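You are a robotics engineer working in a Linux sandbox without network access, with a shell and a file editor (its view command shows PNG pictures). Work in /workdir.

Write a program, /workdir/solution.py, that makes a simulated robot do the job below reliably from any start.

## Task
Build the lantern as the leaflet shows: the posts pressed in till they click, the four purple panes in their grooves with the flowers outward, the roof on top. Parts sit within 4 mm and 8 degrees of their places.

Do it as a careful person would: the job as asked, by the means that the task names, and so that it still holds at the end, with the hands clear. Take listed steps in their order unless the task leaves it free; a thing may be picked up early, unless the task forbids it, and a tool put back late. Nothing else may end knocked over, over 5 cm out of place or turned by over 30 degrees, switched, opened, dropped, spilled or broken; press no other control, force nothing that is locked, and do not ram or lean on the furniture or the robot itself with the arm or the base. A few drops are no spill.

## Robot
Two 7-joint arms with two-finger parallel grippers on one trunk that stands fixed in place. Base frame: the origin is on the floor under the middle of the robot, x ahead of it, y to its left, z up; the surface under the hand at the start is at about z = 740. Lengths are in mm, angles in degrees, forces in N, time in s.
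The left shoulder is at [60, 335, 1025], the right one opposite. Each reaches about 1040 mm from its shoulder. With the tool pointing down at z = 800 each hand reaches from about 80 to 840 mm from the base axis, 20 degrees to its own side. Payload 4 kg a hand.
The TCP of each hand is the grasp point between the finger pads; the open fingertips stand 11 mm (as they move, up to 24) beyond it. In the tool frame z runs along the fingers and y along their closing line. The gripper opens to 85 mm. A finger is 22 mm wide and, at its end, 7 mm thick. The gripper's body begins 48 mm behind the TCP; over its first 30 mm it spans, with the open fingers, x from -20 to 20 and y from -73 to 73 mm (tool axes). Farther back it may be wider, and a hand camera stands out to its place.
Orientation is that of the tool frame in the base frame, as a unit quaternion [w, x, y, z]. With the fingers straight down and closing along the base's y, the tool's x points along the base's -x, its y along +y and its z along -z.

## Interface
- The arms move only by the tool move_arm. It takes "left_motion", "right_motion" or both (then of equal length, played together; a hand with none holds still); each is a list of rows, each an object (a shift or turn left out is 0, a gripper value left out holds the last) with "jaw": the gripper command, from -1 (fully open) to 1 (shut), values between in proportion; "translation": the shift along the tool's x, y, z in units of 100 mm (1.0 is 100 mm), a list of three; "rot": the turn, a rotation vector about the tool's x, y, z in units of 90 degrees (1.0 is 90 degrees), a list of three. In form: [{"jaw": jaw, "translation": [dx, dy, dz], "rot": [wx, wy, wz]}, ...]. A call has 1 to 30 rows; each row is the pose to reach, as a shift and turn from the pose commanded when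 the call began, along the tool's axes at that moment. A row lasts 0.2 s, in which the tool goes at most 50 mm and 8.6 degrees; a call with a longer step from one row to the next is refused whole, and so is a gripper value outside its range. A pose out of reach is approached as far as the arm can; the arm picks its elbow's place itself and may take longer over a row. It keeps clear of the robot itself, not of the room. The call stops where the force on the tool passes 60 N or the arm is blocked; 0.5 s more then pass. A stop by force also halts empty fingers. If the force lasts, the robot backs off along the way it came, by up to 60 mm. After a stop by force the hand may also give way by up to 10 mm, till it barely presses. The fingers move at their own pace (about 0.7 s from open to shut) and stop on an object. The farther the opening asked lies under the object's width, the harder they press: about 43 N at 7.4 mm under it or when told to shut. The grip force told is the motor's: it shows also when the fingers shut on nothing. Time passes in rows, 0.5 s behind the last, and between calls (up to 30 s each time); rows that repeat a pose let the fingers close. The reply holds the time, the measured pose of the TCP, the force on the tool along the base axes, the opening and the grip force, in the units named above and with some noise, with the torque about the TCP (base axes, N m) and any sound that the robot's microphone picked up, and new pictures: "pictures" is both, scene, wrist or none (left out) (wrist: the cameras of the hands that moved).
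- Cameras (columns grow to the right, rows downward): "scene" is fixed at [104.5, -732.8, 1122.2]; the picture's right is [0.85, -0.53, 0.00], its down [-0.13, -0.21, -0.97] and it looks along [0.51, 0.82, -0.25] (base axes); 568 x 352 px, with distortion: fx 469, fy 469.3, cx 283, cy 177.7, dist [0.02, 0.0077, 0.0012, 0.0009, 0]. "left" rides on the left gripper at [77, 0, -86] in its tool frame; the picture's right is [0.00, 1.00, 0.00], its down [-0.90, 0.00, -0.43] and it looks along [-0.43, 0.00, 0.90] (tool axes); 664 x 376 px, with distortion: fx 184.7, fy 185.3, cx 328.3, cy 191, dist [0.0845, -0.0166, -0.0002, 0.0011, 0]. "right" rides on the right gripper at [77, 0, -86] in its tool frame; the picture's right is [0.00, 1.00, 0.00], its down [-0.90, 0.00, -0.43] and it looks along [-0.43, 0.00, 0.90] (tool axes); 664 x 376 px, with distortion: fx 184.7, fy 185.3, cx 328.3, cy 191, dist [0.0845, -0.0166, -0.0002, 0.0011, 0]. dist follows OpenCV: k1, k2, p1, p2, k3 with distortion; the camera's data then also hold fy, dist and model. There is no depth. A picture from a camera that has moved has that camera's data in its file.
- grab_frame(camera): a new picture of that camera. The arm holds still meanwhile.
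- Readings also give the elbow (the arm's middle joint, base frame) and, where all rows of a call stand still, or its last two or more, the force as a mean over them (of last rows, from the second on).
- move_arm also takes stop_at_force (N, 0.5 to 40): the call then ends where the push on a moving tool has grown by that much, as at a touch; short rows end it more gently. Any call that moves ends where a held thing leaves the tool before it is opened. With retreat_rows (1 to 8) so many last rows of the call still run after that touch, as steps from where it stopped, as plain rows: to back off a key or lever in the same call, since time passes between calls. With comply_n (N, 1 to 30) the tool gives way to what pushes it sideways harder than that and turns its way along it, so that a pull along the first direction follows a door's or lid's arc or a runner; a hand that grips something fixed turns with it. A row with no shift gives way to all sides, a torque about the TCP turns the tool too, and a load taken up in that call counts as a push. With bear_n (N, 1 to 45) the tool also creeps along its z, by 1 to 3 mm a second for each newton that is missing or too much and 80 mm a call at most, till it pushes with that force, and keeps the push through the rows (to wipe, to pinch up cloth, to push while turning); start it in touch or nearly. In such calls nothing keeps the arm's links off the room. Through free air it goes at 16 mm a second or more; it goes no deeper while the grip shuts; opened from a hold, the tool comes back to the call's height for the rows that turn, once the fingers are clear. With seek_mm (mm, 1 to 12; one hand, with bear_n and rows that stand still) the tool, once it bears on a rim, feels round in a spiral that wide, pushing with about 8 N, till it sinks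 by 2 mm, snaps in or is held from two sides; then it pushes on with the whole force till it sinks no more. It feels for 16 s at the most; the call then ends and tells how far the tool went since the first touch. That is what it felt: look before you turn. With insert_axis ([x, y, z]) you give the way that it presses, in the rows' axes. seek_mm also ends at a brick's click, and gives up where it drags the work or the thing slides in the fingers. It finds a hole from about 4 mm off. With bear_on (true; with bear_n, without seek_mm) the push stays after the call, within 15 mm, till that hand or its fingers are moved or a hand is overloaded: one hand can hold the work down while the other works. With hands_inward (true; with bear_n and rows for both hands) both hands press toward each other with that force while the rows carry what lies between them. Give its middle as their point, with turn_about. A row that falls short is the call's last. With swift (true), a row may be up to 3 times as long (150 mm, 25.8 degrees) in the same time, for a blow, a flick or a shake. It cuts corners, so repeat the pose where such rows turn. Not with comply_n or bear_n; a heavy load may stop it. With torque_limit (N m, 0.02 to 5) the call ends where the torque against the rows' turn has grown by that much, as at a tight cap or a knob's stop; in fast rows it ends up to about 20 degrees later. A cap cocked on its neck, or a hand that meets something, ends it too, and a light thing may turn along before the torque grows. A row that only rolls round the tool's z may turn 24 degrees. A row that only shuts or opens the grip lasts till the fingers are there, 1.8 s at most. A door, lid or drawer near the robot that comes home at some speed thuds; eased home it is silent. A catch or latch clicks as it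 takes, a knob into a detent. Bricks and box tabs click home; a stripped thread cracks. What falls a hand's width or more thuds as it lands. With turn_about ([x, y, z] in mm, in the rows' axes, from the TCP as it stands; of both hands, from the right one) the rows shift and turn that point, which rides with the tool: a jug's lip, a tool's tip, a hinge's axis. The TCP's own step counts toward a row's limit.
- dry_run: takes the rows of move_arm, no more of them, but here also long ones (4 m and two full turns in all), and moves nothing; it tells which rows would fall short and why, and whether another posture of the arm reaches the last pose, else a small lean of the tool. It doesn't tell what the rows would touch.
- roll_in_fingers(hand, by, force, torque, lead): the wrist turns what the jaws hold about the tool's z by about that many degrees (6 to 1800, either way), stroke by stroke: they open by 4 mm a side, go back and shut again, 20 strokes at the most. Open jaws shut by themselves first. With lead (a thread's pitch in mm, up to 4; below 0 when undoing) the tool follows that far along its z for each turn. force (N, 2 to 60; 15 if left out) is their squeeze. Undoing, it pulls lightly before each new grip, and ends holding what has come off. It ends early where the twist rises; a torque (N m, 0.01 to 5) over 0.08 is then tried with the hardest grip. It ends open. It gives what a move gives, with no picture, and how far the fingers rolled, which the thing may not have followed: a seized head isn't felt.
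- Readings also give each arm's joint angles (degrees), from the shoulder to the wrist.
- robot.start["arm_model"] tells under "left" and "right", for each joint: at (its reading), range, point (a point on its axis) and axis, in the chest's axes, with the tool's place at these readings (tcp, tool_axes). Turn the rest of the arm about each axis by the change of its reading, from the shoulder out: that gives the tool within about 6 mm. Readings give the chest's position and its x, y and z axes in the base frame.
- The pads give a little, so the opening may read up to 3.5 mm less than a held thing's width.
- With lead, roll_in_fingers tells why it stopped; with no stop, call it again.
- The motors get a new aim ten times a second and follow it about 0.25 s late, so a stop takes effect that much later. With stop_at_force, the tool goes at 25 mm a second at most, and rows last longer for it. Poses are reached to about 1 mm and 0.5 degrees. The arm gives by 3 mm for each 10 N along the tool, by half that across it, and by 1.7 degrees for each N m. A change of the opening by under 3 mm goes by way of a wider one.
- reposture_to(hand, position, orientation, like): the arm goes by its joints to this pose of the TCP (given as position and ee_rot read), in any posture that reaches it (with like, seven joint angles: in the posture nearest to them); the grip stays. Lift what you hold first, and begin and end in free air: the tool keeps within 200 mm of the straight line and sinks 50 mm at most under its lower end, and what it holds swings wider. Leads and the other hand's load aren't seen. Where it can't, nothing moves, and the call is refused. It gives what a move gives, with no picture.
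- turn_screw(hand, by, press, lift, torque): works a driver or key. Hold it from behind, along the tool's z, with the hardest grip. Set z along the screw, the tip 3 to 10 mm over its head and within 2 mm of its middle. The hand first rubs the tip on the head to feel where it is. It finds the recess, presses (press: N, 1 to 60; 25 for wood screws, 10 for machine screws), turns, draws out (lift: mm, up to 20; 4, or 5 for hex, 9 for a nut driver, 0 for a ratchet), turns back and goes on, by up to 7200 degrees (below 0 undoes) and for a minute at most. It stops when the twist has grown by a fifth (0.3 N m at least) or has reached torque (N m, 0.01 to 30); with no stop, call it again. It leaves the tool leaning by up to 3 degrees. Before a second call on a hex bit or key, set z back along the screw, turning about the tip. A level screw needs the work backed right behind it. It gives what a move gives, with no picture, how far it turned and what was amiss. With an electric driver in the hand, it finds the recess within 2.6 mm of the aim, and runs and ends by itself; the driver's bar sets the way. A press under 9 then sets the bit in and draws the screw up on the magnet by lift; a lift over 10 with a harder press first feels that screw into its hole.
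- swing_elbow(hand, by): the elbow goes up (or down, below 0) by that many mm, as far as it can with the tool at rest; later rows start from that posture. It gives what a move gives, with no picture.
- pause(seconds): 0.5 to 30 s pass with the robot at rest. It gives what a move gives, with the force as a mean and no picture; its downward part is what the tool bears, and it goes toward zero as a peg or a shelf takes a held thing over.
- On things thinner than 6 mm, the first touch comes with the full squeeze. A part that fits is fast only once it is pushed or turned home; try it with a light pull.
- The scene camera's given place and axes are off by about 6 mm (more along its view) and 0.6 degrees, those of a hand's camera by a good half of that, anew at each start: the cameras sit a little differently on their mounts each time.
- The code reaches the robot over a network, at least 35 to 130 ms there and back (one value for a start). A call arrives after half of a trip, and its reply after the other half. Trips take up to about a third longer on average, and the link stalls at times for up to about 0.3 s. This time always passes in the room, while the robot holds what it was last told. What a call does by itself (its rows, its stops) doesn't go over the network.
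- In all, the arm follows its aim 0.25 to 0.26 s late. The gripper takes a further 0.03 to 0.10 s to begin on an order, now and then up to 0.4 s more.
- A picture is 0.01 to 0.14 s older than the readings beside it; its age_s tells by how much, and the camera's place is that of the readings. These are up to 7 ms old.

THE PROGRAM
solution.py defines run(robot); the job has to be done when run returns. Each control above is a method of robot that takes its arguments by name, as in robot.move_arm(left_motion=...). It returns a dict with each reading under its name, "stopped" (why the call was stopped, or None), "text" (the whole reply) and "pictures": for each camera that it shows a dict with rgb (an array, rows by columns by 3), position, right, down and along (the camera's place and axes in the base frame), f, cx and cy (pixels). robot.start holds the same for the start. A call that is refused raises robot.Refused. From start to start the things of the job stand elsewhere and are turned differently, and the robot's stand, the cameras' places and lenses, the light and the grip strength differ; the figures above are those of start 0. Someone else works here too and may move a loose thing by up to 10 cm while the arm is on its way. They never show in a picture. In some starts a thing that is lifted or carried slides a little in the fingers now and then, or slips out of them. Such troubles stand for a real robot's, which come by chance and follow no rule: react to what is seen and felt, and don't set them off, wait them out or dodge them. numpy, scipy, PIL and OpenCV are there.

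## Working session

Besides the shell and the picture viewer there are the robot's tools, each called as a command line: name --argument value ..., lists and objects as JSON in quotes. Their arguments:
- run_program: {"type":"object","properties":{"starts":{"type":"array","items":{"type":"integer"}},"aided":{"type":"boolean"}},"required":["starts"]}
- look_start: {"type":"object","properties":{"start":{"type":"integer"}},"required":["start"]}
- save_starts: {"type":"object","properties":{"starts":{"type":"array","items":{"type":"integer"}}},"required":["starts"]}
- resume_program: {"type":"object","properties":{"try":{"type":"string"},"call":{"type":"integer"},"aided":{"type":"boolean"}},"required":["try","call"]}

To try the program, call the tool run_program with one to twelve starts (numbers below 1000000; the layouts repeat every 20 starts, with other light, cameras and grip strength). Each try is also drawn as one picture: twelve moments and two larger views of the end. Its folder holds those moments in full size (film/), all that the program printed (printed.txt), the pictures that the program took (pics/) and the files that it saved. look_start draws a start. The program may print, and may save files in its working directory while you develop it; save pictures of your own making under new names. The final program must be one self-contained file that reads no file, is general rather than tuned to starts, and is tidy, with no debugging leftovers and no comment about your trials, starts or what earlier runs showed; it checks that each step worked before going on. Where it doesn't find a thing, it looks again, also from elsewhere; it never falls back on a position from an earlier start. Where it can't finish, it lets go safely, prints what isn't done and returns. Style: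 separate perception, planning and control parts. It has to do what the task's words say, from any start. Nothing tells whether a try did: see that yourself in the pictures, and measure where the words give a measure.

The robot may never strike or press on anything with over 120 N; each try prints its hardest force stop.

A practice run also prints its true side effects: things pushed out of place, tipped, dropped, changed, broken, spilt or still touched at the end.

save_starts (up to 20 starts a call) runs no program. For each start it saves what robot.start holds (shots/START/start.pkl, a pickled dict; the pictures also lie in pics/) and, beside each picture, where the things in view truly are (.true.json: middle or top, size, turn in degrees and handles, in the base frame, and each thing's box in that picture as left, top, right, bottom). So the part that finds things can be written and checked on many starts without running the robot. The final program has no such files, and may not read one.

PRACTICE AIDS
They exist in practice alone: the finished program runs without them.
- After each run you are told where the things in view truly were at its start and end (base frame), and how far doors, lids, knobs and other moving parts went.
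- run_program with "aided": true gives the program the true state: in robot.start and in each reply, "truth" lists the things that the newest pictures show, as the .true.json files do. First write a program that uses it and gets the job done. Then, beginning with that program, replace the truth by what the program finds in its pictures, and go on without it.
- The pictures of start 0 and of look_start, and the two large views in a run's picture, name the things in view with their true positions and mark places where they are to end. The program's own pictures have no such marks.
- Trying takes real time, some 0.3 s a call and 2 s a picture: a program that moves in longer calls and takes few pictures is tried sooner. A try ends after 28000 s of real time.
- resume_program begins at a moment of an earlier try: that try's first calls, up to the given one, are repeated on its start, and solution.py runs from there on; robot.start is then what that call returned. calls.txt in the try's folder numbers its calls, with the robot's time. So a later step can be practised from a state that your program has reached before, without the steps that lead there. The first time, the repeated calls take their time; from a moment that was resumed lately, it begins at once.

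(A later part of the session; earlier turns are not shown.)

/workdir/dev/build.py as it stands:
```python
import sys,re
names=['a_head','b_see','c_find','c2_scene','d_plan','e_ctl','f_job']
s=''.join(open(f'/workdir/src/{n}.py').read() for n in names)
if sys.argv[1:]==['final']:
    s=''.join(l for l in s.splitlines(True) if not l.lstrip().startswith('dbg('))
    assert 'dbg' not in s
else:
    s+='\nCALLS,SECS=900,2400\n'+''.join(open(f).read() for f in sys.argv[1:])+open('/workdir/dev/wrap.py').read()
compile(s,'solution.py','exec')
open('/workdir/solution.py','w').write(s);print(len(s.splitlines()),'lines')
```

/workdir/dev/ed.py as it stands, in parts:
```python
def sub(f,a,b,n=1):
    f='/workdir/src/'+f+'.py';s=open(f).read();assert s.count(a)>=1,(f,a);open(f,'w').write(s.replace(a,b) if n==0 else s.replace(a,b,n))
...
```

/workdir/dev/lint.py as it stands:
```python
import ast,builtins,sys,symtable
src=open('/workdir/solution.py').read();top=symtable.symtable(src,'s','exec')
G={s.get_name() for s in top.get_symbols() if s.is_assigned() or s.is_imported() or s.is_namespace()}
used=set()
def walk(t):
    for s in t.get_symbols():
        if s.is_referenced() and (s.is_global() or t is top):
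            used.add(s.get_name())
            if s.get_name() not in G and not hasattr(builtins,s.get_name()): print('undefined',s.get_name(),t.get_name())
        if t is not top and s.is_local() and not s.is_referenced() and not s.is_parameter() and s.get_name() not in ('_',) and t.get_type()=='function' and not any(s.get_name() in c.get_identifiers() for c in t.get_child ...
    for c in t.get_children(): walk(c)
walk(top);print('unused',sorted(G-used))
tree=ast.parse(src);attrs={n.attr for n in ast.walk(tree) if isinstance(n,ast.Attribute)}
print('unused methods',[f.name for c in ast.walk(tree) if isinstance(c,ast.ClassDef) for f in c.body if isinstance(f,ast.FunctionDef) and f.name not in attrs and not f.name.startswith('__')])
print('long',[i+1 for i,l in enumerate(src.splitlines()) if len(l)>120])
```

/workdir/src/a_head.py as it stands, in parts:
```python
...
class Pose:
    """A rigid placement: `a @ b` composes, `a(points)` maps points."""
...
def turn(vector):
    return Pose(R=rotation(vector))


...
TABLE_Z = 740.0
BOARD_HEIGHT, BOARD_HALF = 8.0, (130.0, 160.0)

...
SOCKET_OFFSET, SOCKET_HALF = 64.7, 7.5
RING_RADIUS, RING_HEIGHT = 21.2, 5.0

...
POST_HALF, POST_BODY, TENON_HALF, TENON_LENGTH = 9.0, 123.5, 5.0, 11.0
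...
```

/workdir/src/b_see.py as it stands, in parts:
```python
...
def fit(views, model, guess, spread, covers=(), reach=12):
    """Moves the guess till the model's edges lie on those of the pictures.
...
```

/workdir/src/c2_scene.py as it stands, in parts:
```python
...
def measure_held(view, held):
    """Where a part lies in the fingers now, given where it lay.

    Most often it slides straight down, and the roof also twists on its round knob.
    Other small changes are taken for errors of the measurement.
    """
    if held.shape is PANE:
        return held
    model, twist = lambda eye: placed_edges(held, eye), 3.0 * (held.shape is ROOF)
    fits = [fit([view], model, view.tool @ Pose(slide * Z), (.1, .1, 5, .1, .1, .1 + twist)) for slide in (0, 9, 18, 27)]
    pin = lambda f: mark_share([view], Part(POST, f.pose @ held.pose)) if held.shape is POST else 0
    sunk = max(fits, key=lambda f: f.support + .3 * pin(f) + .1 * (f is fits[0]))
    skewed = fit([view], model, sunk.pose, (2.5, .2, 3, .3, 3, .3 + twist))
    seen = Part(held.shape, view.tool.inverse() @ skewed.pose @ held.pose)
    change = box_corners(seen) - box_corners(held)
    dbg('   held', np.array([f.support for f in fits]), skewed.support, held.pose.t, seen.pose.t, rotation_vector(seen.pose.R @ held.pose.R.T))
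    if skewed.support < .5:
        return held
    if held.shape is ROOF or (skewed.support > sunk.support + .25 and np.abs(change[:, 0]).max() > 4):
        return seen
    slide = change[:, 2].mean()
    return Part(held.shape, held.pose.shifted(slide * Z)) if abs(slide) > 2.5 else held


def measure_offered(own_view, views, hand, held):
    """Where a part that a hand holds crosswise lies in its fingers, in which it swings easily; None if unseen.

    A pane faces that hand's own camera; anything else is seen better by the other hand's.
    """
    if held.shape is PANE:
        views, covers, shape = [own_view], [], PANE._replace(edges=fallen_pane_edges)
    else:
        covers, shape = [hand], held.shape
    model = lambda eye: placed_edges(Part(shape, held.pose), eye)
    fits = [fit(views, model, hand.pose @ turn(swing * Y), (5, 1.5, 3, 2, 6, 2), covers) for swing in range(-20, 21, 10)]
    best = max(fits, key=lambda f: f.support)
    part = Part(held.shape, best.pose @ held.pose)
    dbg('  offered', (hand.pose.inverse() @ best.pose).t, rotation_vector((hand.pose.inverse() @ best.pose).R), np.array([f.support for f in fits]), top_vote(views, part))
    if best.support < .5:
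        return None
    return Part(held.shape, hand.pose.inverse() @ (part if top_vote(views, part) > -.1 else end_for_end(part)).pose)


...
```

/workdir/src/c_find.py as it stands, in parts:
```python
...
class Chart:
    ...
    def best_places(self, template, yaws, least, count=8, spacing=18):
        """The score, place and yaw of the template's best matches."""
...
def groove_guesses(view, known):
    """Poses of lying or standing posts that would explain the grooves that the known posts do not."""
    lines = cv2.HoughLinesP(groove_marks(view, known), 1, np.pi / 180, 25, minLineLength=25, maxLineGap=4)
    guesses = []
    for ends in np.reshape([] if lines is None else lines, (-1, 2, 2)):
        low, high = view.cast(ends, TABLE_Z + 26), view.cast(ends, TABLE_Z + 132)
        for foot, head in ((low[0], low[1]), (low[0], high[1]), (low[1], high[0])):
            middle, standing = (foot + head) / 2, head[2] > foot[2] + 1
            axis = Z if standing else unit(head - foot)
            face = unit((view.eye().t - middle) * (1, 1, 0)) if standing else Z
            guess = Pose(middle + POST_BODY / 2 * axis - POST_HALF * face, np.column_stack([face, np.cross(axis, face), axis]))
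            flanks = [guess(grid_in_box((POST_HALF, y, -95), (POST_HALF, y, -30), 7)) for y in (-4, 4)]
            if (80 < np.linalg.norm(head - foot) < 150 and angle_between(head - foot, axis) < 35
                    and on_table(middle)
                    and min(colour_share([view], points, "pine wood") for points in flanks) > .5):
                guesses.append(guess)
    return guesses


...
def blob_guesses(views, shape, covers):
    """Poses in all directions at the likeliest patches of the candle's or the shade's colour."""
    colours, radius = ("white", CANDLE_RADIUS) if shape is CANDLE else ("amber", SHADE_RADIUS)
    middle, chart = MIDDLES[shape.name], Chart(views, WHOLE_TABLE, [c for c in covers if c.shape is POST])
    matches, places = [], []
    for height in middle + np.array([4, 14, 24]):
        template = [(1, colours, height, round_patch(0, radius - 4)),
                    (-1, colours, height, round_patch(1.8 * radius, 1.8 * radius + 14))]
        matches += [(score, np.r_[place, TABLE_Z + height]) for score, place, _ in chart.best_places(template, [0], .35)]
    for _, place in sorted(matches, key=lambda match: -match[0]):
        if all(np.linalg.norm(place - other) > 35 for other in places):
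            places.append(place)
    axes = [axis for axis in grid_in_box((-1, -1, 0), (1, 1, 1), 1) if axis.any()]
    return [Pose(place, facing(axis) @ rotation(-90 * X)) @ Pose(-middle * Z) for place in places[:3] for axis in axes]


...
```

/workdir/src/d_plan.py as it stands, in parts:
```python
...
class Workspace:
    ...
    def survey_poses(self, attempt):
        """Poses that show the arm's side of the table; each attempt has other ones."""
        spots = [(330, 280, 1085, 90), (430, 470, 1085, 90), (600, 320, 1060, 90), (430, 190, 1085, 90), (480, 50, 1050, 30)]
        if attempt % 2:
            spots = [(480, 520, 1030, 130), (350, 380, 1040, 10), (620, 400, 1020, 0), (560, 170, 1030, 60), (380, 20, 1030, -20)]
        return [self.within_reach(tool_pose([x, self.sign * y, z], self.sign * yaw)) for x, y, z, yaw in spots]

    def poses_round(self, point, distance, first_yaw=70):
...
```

```bash
cd /workdir/dev; cat > e10.py <<'EOF'
from ed import *
sub('a_head.py', "BOARD_HEIGHT, BOARD_HALF = 8.0, (130.0, 160.0)", "BOARD_HEIGHT = 8.0")
sub('a_head.py', "RING_RADIUS, RING_HEIGHT = 21.2, 5.0", "RING_HEIGHT = 5.0")
sub('c2_scene.py', """    fits = [fit([view], model, view.tool @ Pose(slide * Z), (.1, .1, 5, .1, .1, .1 + twist)) for slide in (0, 9, 18, 27)]
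""", """    fits = [fit([view], model, view.tool @ Pose(slide * Z), (.1, .1, 5, .1, .1, .1 + twist))
            for slide in (0, 9, 18, 27)]
""")
sub('c2_scene.py', """    fits = [fit(views, model, hand.pose @ turn(swing * Y), (5, 1.5, 3, 2, 6, 2), covers) for swing in range(-20, 21, 10)]
""", """    fits = [fit(views, model, hand.pose @ turn(swing * Y), (5, 1.5, 3, 2, 6, 2), covers)
            for swing in range(-20, 21, 10)]
""")
sub('d_plan.py', """        spots = [(330, 280, 1085, 90), (430, 470, 1085, 90), (600, 320, 1060, 90), (430, 190, 1085, 90), (480, 50, 1050, 30)]
""", """        spots = [(330, 280, 1085, 90), (430, 470, 1085, 90), (600, 320, 1060, 90),
                 (430, 190, 1085, 90), (480, 50, 1050, 30)]
""")
sub('d_plan.py', """            spots = [(480, 520, 1030, 130), (350, 380, 1040, 10), (620, 400, 1020, 0), (560, 170, 1030, 60), (380, 20, 1030, -20)]
""", """            spots = [(480, 520, 1030, 130), (350, 380, 1040, 10), (620, 400, 1020, 0),
                     (560, 170, 1030, 60), (380, 20, 1030, -20)]
""")
sub('c_find.py', """            guess = Pose(middle + POST_BODY / 2 * axis - POST_HALF * face, np.column_stack([face, np.cross(axis, face), axis]))
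""", """            guess = Pose(middle + POST_BODY / 2 * axis - POST_HALF * face,
                         np.column_stack([face, np.cross(axis, face), axis]))
""")
sub('c_find.py', """        matches += [(score, np.r_[place, TABLE_Z + height]) for score, place, _ in chart.best_places(template, [0], .35)]
""", """        matches += [(score, np.r_[place, TABLE_Z + height])
                    for score, place, _ in chart.best_places(template, [0], .35)]
""")
EOF
cat ed.py; python3 e10.py; python3 build.py final; python3 lint.py; cat ../src/c_find.py
```

```text
def sub(f,a,b,n=1):
    f='/workdir/src/'+f+'.py';s=open(f).read();assert s.count(a)>=1,(f,a);open(f,'w').write(s.replace(a,b) if n==0 else s.replace(a,b,n))
def between(f,a,b,new):
    f='/workdir/src/'+f+'.py';s=open(f).read();i=s.index(a);j=len(s) if b is None else s.index(b,i);open(f,'w').write(s[:i]+new+s[j:])
1983 lines
unused local points learn_table
unused local e edge_slopes
unused local pose misfit
unused local points layers
unused local maps layers
unused local ahead discs_behind
unused local axes blob_guesses
unused local model fit_fallen
unused local spread fit_fallen
unused local known find_fallen
unused local guess_from find_fallen
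unused local covers measure_offered
unused local model measure_offered
unused local between crosswise_grips
unused local corner crosswise_grips
unused local across crosswise_grips
unused local obstacles plan_seat_turn
unused local hand look_from
unused ['BOARD_HALF', 'RING_RADIUS', 'run']
unused methods []
long [832, 874, 972, 996, 1168, 1170]


# =============================================================================
# Perception: finding parts anywhere on the table
# =============================================================================

CELL = 3.0
WHOLE_TABLE = ((120, -620), (900, 820))


class Chart:
    """The colours that the views show in level slices over a piece of the table."""

    def __init__(self, views, area=WHOLE_TABLE, covers=()):
        self.views = views
        self.masks = [v.open_area(covers) for v in views]
        xs, ys = (np.arange(low, high, CELL) for low, high in zip(*area))
        self.places = np.stack(np.meshgrid(xs, ys, indexing="ij"), -1)
        self._images, self._slices = {}, {}

    def layers(self, colours, height):
        """For each view, the likeness to the colours at this height, and where it sees at all."""
        if colours not in self._images:
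            self._images[colours] = [v.likeness(v.rgb, colours) * m for v, m in zip(self.views, self.masks)]
        points = np.dstack([self.places, np.full(self.places.shape[:2], TABLE_Z + height)])
        maps = [np.float32(v.project(points)) for v in self.views]
        return [np.array([cv2.remap(image, pixels, None, cv2.INTER_LINEAR) for image, pixels in zip(images, maps)])
                for images in (self._images[colours], self.masks)]

    def slice(self, colours, height):
        if (colours, height) not in self._slices:
            likeness, seen = self.layers(colours, height)
            self._slices[colours, height] = (likeness.sum(0) + .03) / (seen.sum(0) + .1)
        return self._slices[colours, height]

    def match(self, template, yaw):
        """The score of the template at each place; it lists weight, colours, height and footprint."""
        span = np.arange(-36, 37) * CELL
        x, y = np.moveaxis(np.stack(np.meshgrid(span, span, indexing="ij"), -1) @ rotation(yaw * Z)[:2, :2], -1, 0)
        score = 0
        for weight, colours, height, footprint in template:
            kernel = np.float32(footprint(x, y))
            score = score + weight * cv2.filter2D(self.slice(colours, height), -1, kernel / kernel.sum(),
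                                                  borderType=cv2.BORDER_CONSTANT)
        return score

    def best_places(self, template, yaws, least, count=8, spacing=18):
        """The score, place and yaw of the template's best matches."""
        scores = np.array([self.match(template, yaw) for yaw in yaws])
        best, found = scores.max(0), []
        while len(found) < count and best.max() > least:
            i, j = np.unravel_index(best.argmax(), best.shape)
            found.append((best[i, j], self.places[i, j], yaws[scores[:, i, j].argmax()]))
            best[np.linalg.norm(self.places - self.places[i, j], axis=2) < spacing] = -1
        return found


def round_patch(inner, outer):
    return lambda x, y: (np.hypot(x, y) >= inner) & (np.hypot(x, y) <= outer)


def square_patch(inner, outer):
    return lambda x, y: (np.maximum(abs(x), abs(y)) >= inner) & (np.maximum(abs(x), abs(y)) <= outer)


def strip_patch(half_length, half_width):
    return lambda x, y: (abs(x) <= half_length) & (abs(y) <= half_width)


def plate_template(height):
    return [(.8, "brown", height, square_patch(66, 78)), (.2, "brown", height, square_patch(30, 66)),
            (-.8, "brown", height, square_patch(83, 95))]


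def chord(height):
    return strip_patch(np.sqrt((PANE_RADIUS - 2) ** 2 - height ** 2), CELL / 2 + .1)


# How to look for a shape: its colour template, the yaws to try, the height of its origin over
# the table, the least score and support, and how far off a match may be.
Search = namedtuple("Search", "template yaws height score support spread")
KNOB_PATCH = KNOB_TOP + 2, round_patch(0, 9)
SEARCHES = {
    BASE.name: Search(plate_template(16) + [(.3, "brass wood white", 22, round_patch(18, 24)),
                                            (-.8, "wood amber", *KNOB_PATCH)],
                      range(0, 90, 5), BASE_HEIGHT, .58, .35, (6, 6, .1, .01, .01, 4)),
    "lantern": Search(plate_template(16), range(-45, 45, 5), BASE_HEIGHT, .3, .55, (6, 6, .1, .01, .01, 4)),
    ROOF.name: Search(plate_template(13) + [(.3, "wood amber", *KNOB_PATCH), (-.3, "brown", *KNOB_PATCH)],
                      range(0, 90, 5), 6, .65, .6, (6, 6, 3, 2, 2, 4)),
    POST.name: Search([(.15, "wood", h, round_patch(0, 6)) for h in (18, 60, 100, 135)]
                      + [(.6, "brass", POST_TOP_IN_HOLDER + 4, round_patch(0, CELL + .1)),
                         (.5, "slate", BOARD_HEIGHT, round_patch(24, 36))],
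                      [0], POST_TOP_IN_HOLDER, .7, .6, (3, 3, .3, .1, .1, 15)),
    CANDLE.name: Search([(.7, "white", 24, round_patch(8, 15)),
                         (.3, "wood brass amber", 36, round_patch(0, CELL + .1)),
                         (-1.5, "white purple", 10, round_patch(32, 46))],
                        [0], 4, .42, .6, (4, 4, 4, 10, 10, .01)),
    SHADE.name: Search([(1 / 3, "amber", h, round_patch(0, 22)) for h in (14, 34, 56)]
                       + [(-.3, "amber", 34, round_patch(45, 55))],
                       [0], 4, .35, .55, (5, 5, 4, 6, 6, .01)),
    PANE.name: Search([(weight, colours, PANE_MIDDLE_IN_HOLDER + h, chord(h)) for h in (-36, -18, 10, 36, 52)
                       for weight, colours in ((.2, "purple red"), (-.1, "wood slate"))]
                      + [(-.4, "purple red", PANE_MIDDLE_IN_HOLDER + 66, chord(30))],
                      range(0, 180, 6), PANE_MIDDLE_IN_HOLDER, .1, .58, (5, 4, .5, .7, .01, 4))}


def on_table(point):
    return np.all((point > (*WHOLE_TABLE[0], TABLE_Z - 40)) & (point < (*WHOLE_TABLE[1], TABLE_Z + 200)))


def around(point, reach):
    return point[:2] - reach, point[:2] + reach


def find_one(views, shape, area, covers, known_yaw=0.0):
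    """The best match of the shape's template that its edges bear out, or None."""
    search = SEARCHES[shape.name]
    yaws = [known_yaw + yaw for yaw in search.yaws]
    for _, place, yaw in Chart(views, area, covers).best_places(search.template, yaws, search.score):
        guess = upright([*place, TABLE_Z + search.height], yaw)
        guess = fit(views, shape.edges, guess, search.spread, covers).pose
        result = fit(views, shape.edges, guess, np.array(search.spread) / 2, covers, reach=6)
        if result.support > search.support:
            return Part(shape, result.pose)
    return None


def find_all(views, shape, count, covers):
    """Up to so many parts of the shape; those of a kind stand on one board."""
    parts, area = [], WHOLE_TABLE
    while len(parts) < count:
        part = find_one(views, shape, area, [*covers, *parts])
        if part is None:
            break
        parts.append(part)
        area = around(parts[0].pose.t, 300)
    return parts


def colour_share(views, points, colours, covers=()):
    """The mean likeness to the colours at those of the points that the views show."""
    values = [v.likeness(v.sample(v.project(points)[None])[0], colours)[v.shows(points, covers)] for v in views]
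    values = np.concatenate(values)
    return float(values.mean()) if len(values) > 5 else 0.0


def flower_vote(views, pane, covers=()):
    """Above zero if the pane's y stands out of its purple face, below zero if out of the red one."""
    ring = np.vstack([circle(radius, 0, DARK).points for radius in (14, 55)])
    points, vote = pane(ring @ rotation(90 * X).T), 0.0
    for view in views:
        facing = unit(view.eye().t - pane.t) @ pane.R[:, 1]
        vote += facing * (colour_share([view], points, "purple", covers) - colour_share([view], points, "red", covers))
    return vote


def mark_share(views, part):
    """How much of what marks a part's top, a post's brass pin or the candle's flame, the views show."""
    if part.shape is POST:
        return colour_share(views, part.pose(grid_in_box((-1, -1, 3), (1, 1, 7), 2)), "brass")
    if part.shape is CANDLE:
        return colour_share(views, part.pose(grid_in_box((-1, -1, 28), (1, 1, 34), 2)), "flame")
    return 0.0


def end_for_end(part):
    """The part with its body in the same place and its top at the other end."""
    return Part(part.shape, part.pose @ Pose(2 * MIDDLES[part.shape.name] * Z, rotation(180 * Y)))


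def top_vote(views, part):
    """Above zero if the part's top is where its pose has it, below zero if it is at the other end."""
    return mark_share(views, part) - mark_share(views, end_for_end(part))


# =============================================================================
# Perception: finding a part that has fallen, and may lie, lean or stand on anything
# =============================================================================

LEAST_MERIT = {POST.name: .68, PANE.name: .75, CANDLE.name: .8, SHADE.name: .65}


def groove_marks(view, covers):
    """Where the picture shows a thin dark line on pale wood."""
    filled = cv2.morphologyEx(view.rgb, cv2.MORPH_CLOSE, np.ones((5, 5)))
    depth = 1 - (view.rgb[..., 1] + 8) / (filled[..., 1] + 8)
    return np.uint8(depth * view.likeness(filled, "pine wood") * view.open_area(covers) > .1)


def groove_guesses(view, known):
    """Poses of lying or standing posts that would explain the grooves that the known posts do not."""
    lines = cv2.HoughLinesP(groove_marks(view, known), 1, np.pi / 180, 25, minLineLength=25, maxLineGap=4)
    guesses = []
    for ends in np.reshape([] if lines is None else lines, (-1, 2, 2)):
        low, high = view.cast(ends, TABLE_Z + 26), view.cast(ends, TABLE_Z + 132)
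        for foot, head in ((low[0], low[1]), (low[0], high[1]), (low[1], high[0])):
            middle, standing = (foot + head) / 2, head[2] > foot[2] + 1
            axis = Z if standing else unit(head - foot)
            face = unit((view.eye().t - middle) * (1, 1, 0)) if standing else Z
            guess = Pose(middle + POST_BODY / 2 * axis - POST_HALF * face, np.column_stack([face, np.cross(axis, face), axis]))
            flanks = [guess(grid_in_box((POST_HALF, y, -95), (POST_HALF, y, -30), 7)) for y in (-4, 4)]
            if (80 < np.linalg.norm(head - foot) < 150 and angle_between(head - foot, axis) < 35
                    and on_table(middle)
                    and min(colour_share([view], points, "pine wood") for points in flanks) > .5):
                guesses.append(guess)
    return guesses


def discs_behind(eye, rays):
    """The two poses of a pane whose rim lies on the cone that fits the sight lines best."""
    x, y, z = rays.T
    a, b, c, d, e, f = np.linalg.svd(np.column_stack([x * x, y * y, z * z, 2 * x * y, 2 * x * z, 2 * y * z]))[2][-1]
    cone = np.array([[a, d, e], [d, b, f], [e, f, c]])
    (low, middle, high), axes = np.linalg.eigh(-cone * np.sign(np.linalg.det(cone)))
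    if not low < 0 < middle:
        return []
    ahead = axes[:, 0] * np.sign(axes[:, 0] @ rays[0]) * np.sqrt((middle - low) / (high - low))
    aside = axes[:, 2] * np.sqrt((high - middle) / (high - low))
    return [Pose(eye + PANE_RADIUS * (high * ahead + low * way) / np.sqrt(-low * high), facing(ahead + way))
            for way in (aside, -aside)]


def disc_guesses(view, known):
    """Poses of panes that would explain the purple and red patches that the known panes do not."""
    mask = np.uint8(view.likeness(view.rgb, "purple red") * view.open_area(known) > .5)
    mask = cv2.morphologyEx(cv2.morphologyEx(mask, cv2.MORPH_OPEN, np.ones((2, 2))), cv2.MORPH_CLOSE, np.ones((11, 11)))
    guesses = []
    for outline in cv2.findContours(mask, cv2.RETR_EXTERNAL, cv2.CHAIN_APPROX_NONE)[0]:
        if cv2.contourArea(outline) > 200:
            guesses += discs_behind(view.eye().t, view.rays(cv2.convexHull(outline)[:, 0]))
    return [guess for guess in guesses if on_table(guess.t)]


def blob_guesses(views, shape, covers):
    """Poses in all directions at the likeliest patches of the candle's or the shade's colour."""
    colours, radius = ("white", CANDLE_RADIUS) if shape is CANDLE else ("amber", SHADE_RADIUS)
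    middle, chart = MIDDLES[shape.name], Chart(views, WHOLE_TABLE, [c for c in covers if c.shape is POST])
    matches, places = [], []
    for height in middle + np.array([4, 14, 24]):
        template = [(1, colours, height, round_patch(0, radius - 4)),
                    (-1, colours, height, round_patch(1.8 * radius, 1.8 * radius + 14))]
        matches += [(score, np.r_[place, TABLE_Z + height]) for score, place, _ in chart.best_places(template, [0], .35)]
    for _, place in sorted(matches, key=lambda match: -match[0]):
        if all(np.linalg.norm(place - other) > 35 for other in places):
            places.append(place)
    axes = [axis for axis in grid_in_box((-1, -1, 0), (1, 1, 1), 1) if axis.any()]
    return [Pose(place, facing(axis) @ rotation(-90 * X)) @ Pose(-middle * Z) for place in places[:3] for axis in axes]


def fit_about_middle(views, model, part, spread, covers, reach=12):
    """A fit in which the part turns about its middle, not its origin."""
    middle = Pose(MIDDLES[part.shape.name] * Z)
    centred = Part(part.shape._replace(edges=model), middle.inverse())
    result = fit(views, lambda eye: placed_edges(centred, eye), part.pose @ middle, spread, covers, reach)
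    return result._replace(pose=result.pose @ centred.pose)


def fit_fallen(views, part, covers):
    """The best fit near a rough guess, with its merit; what has a top is tried either way round."""
    shape, guess = part
    starts, shifts, ends = [guess], (0,), 1
    if shape is PANE:
        model, spread = fallen_pane_edges, (7, 10, 7, 8, .01, 8)
    elif shape is not POST:
        model, spread, ends = shape.edges, (5, 5, 5, 14, 14, .01), 1 + (shape is CANDLE)
    elif guess.tilt > 45:
        model, spread, shifts, ends = lying_post_edges, (7, 6, 8, 4, 7, 5), (-9, 0, 9), 2
    else:
        model, spread, shifts = post_edges, (8, 6, 8, 4, 6, 10), (-9, 0, 9)
        starts = [guess @ turn(a * Z) for a in (-30, 0, 30)]
    fits = [fit_about_middle(views, model, Part(shape, start), spread, covers) for start in starts]
    rough = max(fits, key=lambda f: f.support)
    if rough.support > .45:
        variants = [Part(shape, rough.pose @ Pose(shift * Z)) for shift in shifts]
        variants += [end_for_end(variant) for variant in variants] * (ends - 1)
        fits = [fit_about_middle(views, model, variant, np.array(spread) / 2, covers, 6) for variant in variants]
    return max(((f.support + .3 * top_vote(views, Part(shape, f.pose)), f) for f in fits), key=lambda pair: pair[0])


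def find_fallen(views, shape, covers):
    """The best of all guesses that two views bear out and that is none of the known parts, or None."""
    known, middle = [c for c in covers if c.shape is shape], MIDDLES[shape.name] * Z
    if shape in (POST, PANE):
        guess_from = groove_guesses if shape is POST else disc_guesses
        guesses = [guess for view in views for guess in guess_from(view, known)]
    else:
        guesses = blob_guesses(views, shape, covers)
    fits = [(merit, f) for merit, f in (fit_fallen(views, Part(shape, guess), covers) for guess in guesses)
            if f.support > .65 and merit > LEAST_MERIT[shape.name] and sum(len(p.points) > 30 for p in f.probes) > 1
            and all(np.linalg.norm(f.pose(middle) - other.pose(middle)) > 16 for other in known)]
    return Part(shape, max(fits, key=lambda pair: pair[0])[1].pose) if fits else None


def find_stray(views, shape, covers):
    """A part of the shape that has left its place."""
    standing = lambda: find_one(views, shape, WHOLE_TABLE, covers)
    fallen = lambda: find_fallen(views, shape, covers)
    if shape is POST:
        return fallen()
    if shape is ROOF:
        return standing()
    return (fallen() or standing()) if shape is PANE else (standing() or fallen())


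def cluttered_places(views, base):
    """The places round the base where the views show something else than bare table."""
    chart = Chart(views, around(base.t, 330), [Part(BASE, base)])
    places = np.dstack([chart.places, np.full(chart.places.shape[:2], TABLE_Z)])
    under_base = np.abs(base.inverse()(places)[..., :2]).max(-1) < PLATE_HALF + 8
    return places[ndimage.binary_opening((chart.slice("wood", 0) < .4) & ~under_base, iterations=2)]Traceback (most recent call last):
  File "/workdir/dev/e10.py", line 2, in <module>
    sub('a_head.py', "BOARD_HEIGHT, BOARD_HALF = 8.0, (130.0, 160.0)", "BOARD_HEIGHT = 8.0")
    ~~~^^^^^^^^^^^^^^^^^^^^^^^^^^^^^^^^^^^^^^^^^^^^^^^^^^^^^^^^^^^^^^^^^^^^^^^^^^^^^^^^^^^^^
  File "/workdir/dev/ed.py", line 2, in sub
    f='/workdir/src/'+f+'.py';s=open(f).read();assert s.count(a)>=1,(f,a);open(f,'w').write(s.replace(a,b) if n==0 else s.replace(a,b,n))
                                ~~~~^^^
FileNotFoundError: [Errno 2] No such file or directory: '/workdir/src/a_head.py.py'
```

```bash
cd /workdir/dev; sed -i "s/\.py', /', /" e10.py; python3 e10.py; python3 build.py final; python3 lint.py | tail -3; cp ../solution.py final_v3.py; rm -rf ../src_v3; cp -r ../src ../src_v3
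```

```text
1989 lines
unused ['run']
unused methods []
long []
```

run_program --starts '[123,124,125,126,127,128,129,130,131,132]'

```text
start 123: the program ran to its end; ended at 533 s after 204 calls; force stops 0; side effects: none; picture: runs/031_start123/film.png
truly, at the start (base frame, mm): lantern base middle [581.0, 117.0, 751.0], turned 48.0 degrees; battery candle middle [487.0, 281.0, 760.0], turned 29.0 degrees; amber shade middle [526.0, 673.0, 770.0], turned -167.0 degrees; purple pane middle [507.0, -129.0, 812.0], turned -100.0 degrees; purple pane middle [571.0, -171.0, 812.0], turned -100.0 degrees; purple pane middle [645.0, -154.0, 812.0], turned -100.0 degrees; purple pane middle [709.0, -196.0, 812.0], turned -100.0 degrees; lantern roof middle [734.0, 497.0, 771.0], turned 152.0 degrees; grooved post middle [470.0, 440.0, 821.0], turned -90.0 degrees; grooved post middle [470.0, 365.0, 821.0], turned -90.0 degrees; grooved post middle [545.0, 440.0, 821.0], turned -90.0 degrees; grooved post middle [545.0, 365.0, 821.0], turned -90.0 degrees; pane board middle [612.0, -201.0, 754.0], turned -100.0 degrees; post board middle [590.0, 460.0, 750.0], turned -90.0 degrees
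truly, at the end (base frame, mm): lantern base middle [514.0, 74.0, 751.0], turned 50.0 degrees; amber shade middle [516.0, 74.0, 788.0], turned 123.0 degrees; purple pane middle [563.0, 31.0, 818.0], turned 50.0 degrees; purple pane middle [557.0, 122.0, 818.0], turned 140.0 degrees; purple pane middle [472.0, 25.0, 818.0], turned -40.0 degrees; purple pane middle [466.0, 116.0, 818.0], turned -130.0 degrees; lantern roof middle [515.0, 73.0, 905.0], turned 140.0 degrees; grooved post middle [605.0, 81.0, 818.0], turned -130.0 degrees; grooved post middle [522.0, -17.0, 818.0], turned -131.0 degrees; grooved post middle [424.0, 67.0, 818.0], turned -130.0 degrees; post board middle [590.0, 460.0, 750.0], turned -90.0 degrees
The lantern is built.

start 124: the program ran to its end; ended at 517 s after 201 calls; force stops 0; side effects: none; picture: runs/031_start124/film.png
truly, at the start (base frame, mm): lantern base middle [515.0, -31.0, 751.0], turned -101.0 degrees; battery candle middle [545.0, 453.0, 760.0], turned 22.0 degrees; amber shade middle [625.0, 123.0, 778.0], turned 49.0 degrees; purple pane middle [496.0, -255.0, 812.0], turned -105.0 degrees; purple pane middle [556.0, -302.0, 812.0], turned -105.0 degrees; purple pane middle [632.0, -290.0, 812.0], turned -105.0 degrees; purple pane middle [692.0, -337.0, 812.0], turned -105.0 degrees; lantern roof middle [707.0, 312.0, 771.0], turned 179.0 degrees; grooved post middle [467.0, 228.0, 821.0], turned -93.0 degrees; grooved post middle [463.0, 153.0, 821.0], turned -93.0 degrees; grooved post middle [541.0, 224.0, 821.0], turned -93.0 degrees; grooved post middle [537.0, 149.0, 821.0], turned -93.0 degrees; pane board middle [595.0, -335.0, 754.0], turned -105.0 degrees; post board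 middle [588.0, 241.0, 750.0], turned -93.0 degrees
truly, at the end (base frame, mm): lantern base middle [516.0, -32.0, 751.0], turned -101.0 degrees; amber shade middle [516.0, -31.0, 788.0], turned 98.0 degrees; purple pane middle [529.0, 31.0, 818.0], turned 170.0 degrees; purple pane middle [503.0, -95.0, 818.0], turned -11.0 degrees; purple pane middle [453.0, -19.0, 818.0], turned -101.0 degrees; lantern roof middle [516.0, -33.0, 905.0], turned 169.0 degrees; grooved post middle [591.0, 19.0, 818.0], turned -101.0 degrees; grooved post middle [567.0, -108.0, 818.0], turned -101.0 degrees; grooved post middle [440.0, -83.0, 818.0], turned -101.0 degrees
The lantern is built.

start 125: the program ran to its end; ended at 629 s after 228 calls; force stops 0; side effects: none; picture: runs/031_start125/film.png
truly, at the start (base frame, mm): lantern base middle [518.0, -72.0, 751.0], turned 25.0 degrees; battery candle middle [681.0, 411.0, 768.0], turned -70.0 degrees; amber shade middle [448.0, 367.0, 778.0], turned 136.0 degrees; purple pane middle [486.0, -325.0, 812.0], turned -85.0 degrees; purple pane middle [558.0, -348.0, 812.0], turned -85.0 degrees; purple pane middle [625.0, -312.0, 812.0], turned -85.0 degrees; purple pane middle [698.0, -336.0, 812.0], turned -85.0 degrees; lantern roof middle [665.0, 290.0, 771.0], turned -90.0 degrees; grooved post middle [470.0, 290.0, 821.0], turned -90.0 degrees; grooved post middle [470.0, 215.0, 821.0], turned -90.0 degrees; grooved post middle [545.0, 290.0, 821.0], turned -90.0 degrees; grooved post middle [545.0, 215.0, 821.0], turned -90.0 degrees; post board middle [590.0, 310.0, 750.0], turned -90.0 degrees; pane board middle [606.0, -367.0, 754.0], turned -85.0 degrees; lantern leaflet middle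 [921.0, 13.0, 873.0], turned -95.0 degrees
truly, at the end (base frame, mm): lantern base middle [518.0, -73.0, 751.0], turned 25.0 degrees; purple pane middle [577.0, -47.0, 818.0], turned 115.0 degrees; purple pane middle [544.0, -132.0, 818.0], turned 25.0 degrees; purple pane middle [492.0, -14.0, 818.0], turned -155.0 degrees; purple pane middle [460.0, -100.0, 818.0], turned -65.0 degrees; lantern roof middle [519.0, -74.0, 905.0], turned -155.0 degrees; grooved post middle [604.0, -105.0, 818.0], turned -155.0 degrees; grooved post middle [487.0, -159.0, 818.0], turned -155.0 degrees; grooved post middle [432.0, -42.0, 818.0], turned -155.0 degrees; pane board middle [606.0, -367.0, 754.0], turned -85.0 degrees; post board middle [590.0, 310.0, 750.0], turned -90.0 degrees
Trouble with a post: the post left the fingers.
The lantern is built.

start 126: the program ran to its end; ended at 573 s after 212 calls; force stops 0; side effects: none; picture: runs/031_start126/film.png
truly, at the start (base frame, mm): lantern base middle [425.0, 7.0, 751.0], turned -145.0 degrees; battery candle middle [462.0, 487.0, 768.0], turned -98.0 degrees; amber shade middle [372.0, 555.0, 770.0], turned -67.0 degrees; purple pane middle [352.0, -231.0, 812.0], turned -91.0 degrees; purple pane middle [422.0, -262.0, 812.0], turned -91.0 degrees; purple pane middle [492.0, -234.0, 812.0], turned -91.0 degrees; purple pane middle [562.0, -265.0, 812.0], turned -91.0 degrees; lantern roof middle [525.0, 239.0, 771.0], turned -66.0 degrees; grooved post middle [314.0, 339.0, 821.0], turned -90.0 degrees; grooved post middle [314.0, 264.0, 821.0], turned -90.0 degrees; grooved post middle [389.0, 338.0, 821.0], turned -90.0 degrees; grooved post middle [389.0, 263.0, 821.0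], turned -90.0 degrees; pane board middle [467.0, -286.0, 754.0], turned -91.0 degrees; post board middle [434.0, 358.0, 750.0], turned -90.0 degrees; lantern leaflet middle [796.0, 48.0, 873.0], turned -96.0 degrees
truly, at the end (base frame, mm): lantern base middle [425.0, 7.0, 751.0], turned -145.0 degrees; purple pane middle [372.0, -29.0, 818.0], turned -55.0 degrees; lantern roof middle [424.0, 7.0, 905.0], turned -145.0 degrees; grooved post middle [409.0, -83.0, 818.0], turned -145.0 degrees; grooved post middle [335.0, 23.0, 818.0], turned -145.0 degrees; post board middle [434.0, 358.0, 750.0], turned -90.0 degrees; pane board middle [467.0, -286.0, 754.0], turned -91.0 degrees
The lantern is built.

start 127: the program ran to its end; ended at 594 s after 241 calls; force stops 0; side effects: none; picture: runs/031_start127/film.png
truly, at the start (base frame, mm): lantern base middle [471.0, 69.0, 751.0], turned 162.0 degrees; battery candle middle [479.0, 530.0, 760.0], turned -148.0 degrees; amber shade middle [533.0, 213.0, 775.0], turned -161.0 degrees; purple pane middle [414.0, -180.0, 812.0], turned -89.0 degrees; purple pane middle [484.0, -208.0, 812.0], turned -89.0 degrees; purple pane middle [554.0, -177.0, 812.0], turned -89.0 degrees; purple pane middle [624.0, -205.0, 812.0], turned -89.0 degrees; lantern roof middle [630.0, 411.0, 771.0], turned 69.0 degrees; grooved post middle [370.0, 340.0, 821.0], turned -90.0 degrees; grooved post middle [370.0, 265.0, 821.0], turned -90.0 degrees; grooved post middle [445.0, 340.0, 821.0], turned -90.0 degrees; grooved post middle [445.0, 265.0, 821.0], turned -90.0 degrees; pane board middle [530.0, -230.0, 754.0], turned -89.0 degrees; post board middle [490.0, 360.0, 750.0], turned -90.0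 degrees; lantern leaflet middle [811.0, -8.0, 873.0], turned -89.0 degrees
truly, at the end (base frame, mm): lantern base middle [472.0, 67.0, 751.0], turned 162.0 degrees; purple pane middle [451.0, 7.0, 818.0], turned -17.0 degrees; lantern roof middle [472.0, 67.0, 905.0], turned 72.0 degrees; grooved post middle [514.0, -14.0, 818.0], turned -108.0 degrees; grooved post middle [391.0, 25.0, 818.0], turned -107.0 degrees; post board middle [490.0, 360.0, 750.0], turned -90.0 degrees
Trouble with a pane: the pane is not where it was.
The lantern is built.

start 128: the program ran to its end; ended at 526 s after 196 calls; force stops 0; side effects: none; picture: runs/031_start128/film.png
truly, at the start (base frame, mm): lantern base middle [615.0, 2.0, 751.0], turned -76.0 degrees; battery candle middle [387.0, 140.0, 760.0], turned -135.0 degrees; amber shade middle [563.0, 175.0, 770.0], turned 16.0 degrees; purple pane middle [449.0, -218.0, 812.0], turned -85.0 degrees; purple pane middle [521.0, -241.0, 812.0], turned -85.0 degrees; purple pane middle [588.0, -205.0, 812.0], turned -85.0 degrees; purple pane middle [661.0, -229.0, 812.0], turned -85.0 degrees; lantern roof middle [682.0, 375.0, 771.0], turned 77.0 degrees; grooved post middle [458.0, 354.0, 821.0], turned -89.0 degrees; grooved post middle [459.0, 279.0, 821.0], turned -89.0 degrees; grooved post middle [533.0, 355.0, 821.0], turned -89.0 degrees; grooved post middle [534.0, 280.0, 821.0], turned -89.0 degrees; pane board middle [568.0, -260.0, 754.0], turned -85.0 degrees; post board middle [578.0, 376.0, 750.0], turned -89.0 degrees
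truly, at the end (base frame, mm): lantern base middle [555.0, -3.0, 751.0], turned -76.0 degrees; purple pane middle [617.0, 12.0, 818.0], turned 104.0 degrees; purple pane middle [569.0, -66.0, 818.0], turned 14.0 degrees; purple pane middle [540.0, 60.0, 818.0], turned -166.0 degrees; purple pane middle [492.0, -17.0, 818.0], turned -76.0 degrees; lantern roof middle [554.0, -4.0, 905.0], turned 14.0 degrees; grooved post middle [633.0, -50.0, 818.0], turned -166.0 degrees; grooved post middle [508.0, -81.0, 818.0], turned -166.0 degrees; grooved post middle [602.0, 75.0, 818.0], turned -76.0 degrees; grooved post middle [477.0, 44.0, 818.0], turned -167.0 degrees; post board middle [578.0, 376.0, 750.0], turned -89.0 degrees
The lantern is built.

start 129: the program ran to its end; ended at 509 s after 196 calls; force stops 0; side effects: none; picture: runs/031_start129/film.png
truly, at the start (base frame, mm): lantern base middle [431.0, 86.0, 751.0], turned 123.0 degrees; battery candle middle [328.0, 570.0, 760.0], turned -106.0 degrees; amber shade middle [261.0, 114.0, 770.0], turned -107.0 degrees; purple pane middle [337.0, -160.0, 812.0], turned -83.0 degrees; purple pane middle [410.0, -181.0, 812.0], turned -83.0 degrees; purple pane middle [476.0, -143.0, 812.0], turned -83.0 degrees; purple pane middle [549.0, -164.0, 812.0], turned -83.0 degrees; lantern roof middle [609.0, 372.0, 770.0], turned -172.0 degrees; grooved post middle [320.0, 340.0, 821.0], turned -90.0 degrees; grooved post middle [320.0, 265.0, 821.0], turned -90.0 degrees; grooved post middle [395.0, 340.0, 821.0], turned -90.0 degrees; grooved post middle [395.0, 265.0, 821.0], turned -90.0 degrees; pane board middle [458.0, -198.0, 754.0], turned -83.0 degrees; post board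 middle [440.0, 360.0, 750.0], turned -90.0 degrees; lantern leaflet middle [766.0, 27.0, 873.0], turned -93.0 degrees
truly, at the end (base frame, mm): lantern base middle [431.0, 85.0, 751.0], turned 122.0 degrees; purple pane middle [486.0, 119.0, 818.0], turned 123.0 degrees; purple pane middle [465.0, 30.0, 818.0], turned 32.0 degrees; purple pane middle [398.0, 140.0, 818.0], turned -147.0 degrees; purple pane middle [376.0, 52.0, 818.0], turned -57.0 degrees; lantern roof middle [431.0, 84.0, 905.0], turned 123.0 degrees; grooved post middle [411.0, -4.0, 818.0], turned -148.0 degrees; grooved post middle [520.0, 65.0, 818.0], turned -148.0 degrees; grooved post middle [342.0, 105.0, 818.0], turned -148.0 degrees; post board middle [440.0, 360.0, 750.0], turned -90.0 degrees
The lantern is built.

start 130: the program ran to its end; ended at 685 s after 263 calls; force stops 0; side effects: none; picture: runs/031_start130/film.png
truly, at the start (base frame, mm): lantern base middle [635.0, 72.0, 751.0], turned -148.0 degrees; battery candle middle [457.0, 496.0, 768.0], turned -90.0 degrees; amber shade middle [602.0, 242.0, 778.0], turned 114.0 degrees; purple pane middle [505.0, -273.0, 812.0], turned -93.0 degrees; purple pane middle [573.0, -306.0, 812.0], turned -93.0 degrees; purple pane middle [644.0, -280.0, 812.0], turned -93.0 degrees; purple pane middle [713.0, -313.0, 812.0], turned -93.0 degrees; lantern roof middle [719.0, 418.0, 771.0], turned 53.0 degrees; grooved post middle [463.0, 376.0, 821.0], turned -101.0 degrees; grooved post middle [449.0, 302.0, 821.0], turned -101.0 degrees; grooved post middle [537.0, 361.0, 821.0], turned -101.0 degrees; grooved post middle [522.0, 288.0, 821.0], turned -101.0 degrees; pane board middle [617.0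, -331.0, 754.0], turned -93.0 degrees; post board middle [585.0, 372.0, 750.0], turned -101.0 degrees
truly, at the end (base frame, mm): lantern base middle [559.0, -8.0, 751.0], turned -149.0 degrees; purple pane middle [615.0, 25.0, 818.0], turned 121.0 degrees; purple pane middle [592.0, -64.0, 818.0], turned 32.0 degrees; purple pane middle [526.0, 47.0, 818.0], turned -149.0 degrees; purple pane middle [503.0, -41.0, 818.0], turned -59.0 degrees; lantern roof middle [559.0, -9.0, 905.0], turned 31.0 degrees; grooved post middle [537.0, -97.0, 818.0], turned -149.0 degrees; grooved post middle [648.0, -30.0, 818.0], turned -148.0 degrees; grooved post middle [470.0, 13.0, 818.0], turned -149.0 degrees; post board middle [585.0, 372.0, 750.0], turned -101.0 degrees
Trouble with a shade: the shade left the fingers.
Trouble with a shade: the shade is not where it was.
The lantern is built.

start 131: the program ran to its end; ended at 530 s after 202 calls; force stops 0; side effects: none; picture: runs/031_start131/film.png
truly, at the start (base frame, mm): lantern base middle [559.0, 46.0, 751.0], turned -148.0 degrees; battery candle middle [558.0, 535.0, 768.0], turned -133.0 degrees; amber shade middle [463.0, 222.0, 770.0], turned -22.0 degrees; purple pane middle [495.0, -200.0, 812.0], turned -98.0 degrees; purple pane middle [560.0, -240.0, 812.0], turned -98.0 degrees; purple pane middle [634.0, -220.0, 812.0], turned -98.0 degrees; purple pane middle [699.0, -259.0, 812.0], turned -98.0 degrees; lantern roof middle [681.0, 346.0, 771.0], turned -53.0 degrees; grooved post middle [470.0, 390.0, 821.0], turned -90.0 degrees; grooved post middle [470.0, 315.0, 821.0], turned -90.0 degrees; grooved post middle [545.0, 390.0, 821.0], turned -90.0 degrees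; grooved post middle [545.0, 315.0, 821.0], turned -90.0 degrees; pane board middle [602.0, -268.0, 754.0], turned -98.0 degrees; post board middle [590.0, 410.0, 750.0], turned -90.0 degrees
truly, at the end (base frame, mm): lantern base middle [529.0, 42.0, 751.0], turned -148.0 degrees; purple pane middle [584.0, 76.0, 818.0], turned 122.0 degrees; purple pane middle [562.0, -13.0, 818.0], turned 32.0 degrees; purple pane middle [496.0, 97.0, 818.0], turned -148.0 degrees; purple pane middle [473.0, 9.0, 818.0], turned -58.0 degrees; lantern roof middle [528.0, 42.0, 905.0], turned -148.0 degrees; grooved post middle [508.0, -47.0, 818.0], turned -148.0 degrees; grooved post middle [618.0, 22.0, 818.0], turned -148.0 degrees; grooved post middle [549.0, 131.0, 818.0], turned -148.0 degrees; grooved post middle [440.0, 63.0, 818.0], turned -148.0 degrees; post board middle [590.0, 410.0, 750.0], turned -90.0 degrees
The lantern is built.

start 132: the program ran to its end; ended at 861 s after 319 calls; force stops 0; side effects: none; picture: runs/031_start132/film.png
truly, at the start (base frame, mm): lantern base middle [426.0, -14.0, 751.0], turned -144.0 degrees; battery candle middle [267.0, 529.0, 760.0], turned 47.0 degrees; amber shade middle [243.0, 40.0, 770.0], turned -53.0 degrees; purple pane middle [285.0, -250.0, 812.0], turned -90.0 degrees; purple pane middle [355.0, -280.0, 812.0], turned -90.0 degrees; purple pane middle [425.0, -250.0, 812.0], turned -90.0 degrees; purple pane middle [495.0, -281.0, 812.0], turned -90.0 degrees; lantern roof middle [513.0, 345.0, 771.0], turned 41.0 degrees; grooved post middle [270.0, 290.0, 821.0], turned -90.0 degrees; grooved post middle [270.0, 215.0, 821.0], turned -90.0 degrees; grooved post middle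 [345.0, 290.0, 821.0], turned -90.0 degrees; grooved post middle [345.0, 215.0, 821.0], turned -90.0 degrees; pane board middle [401.0, -303.0, 754.0], turned -90.0 degrees; lantern leaflet middle [696.0, -134.0, 873.0], turned -83.0 degrees; post board middle [390.0, 310.0, 750.0], turned -90.0 degrees
truly, at the end (base frame, mm): lantern base middle [426.0, -18.0, 751.0], turned -144.0 degrees; purple pane middle [479.0, 19.0, 818.0], turned 126.0 degrees; purple pane middle [463.0, -71.0, 818.0], turned 36.0 degrees; purple pane middle [389.0, 35.0, 818.0], turned -144.0 degrees; purple pane middle [374.0, -55.0, 818.0], turned -54.0 degrees; lantern roof middle [425.0, -18.0, 905.0], turned -54.0 degrees; grooved post middle [516.0, -32.0, 818.0], turned -144.0 degrees; grooved post middle [412.0, -108.0, 818.0], turned -144.0 degrees; grooved post middle [336.0, -4.0, 818.0], turned -143.0 degrees; post board middle [390.0, 310.0, 750.0], turned -90.0 degrees; pane board middle [401.0, -303.0, 754.0], turned -90.0 degrees
Trouble with a roof: the roof does not go in.
Trouble with a roof: the roof does not go in.
Trouble with a roof: the roof left the fingers.
Trouble with a roof: the roof left the fingers.
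The lantern is built.
```

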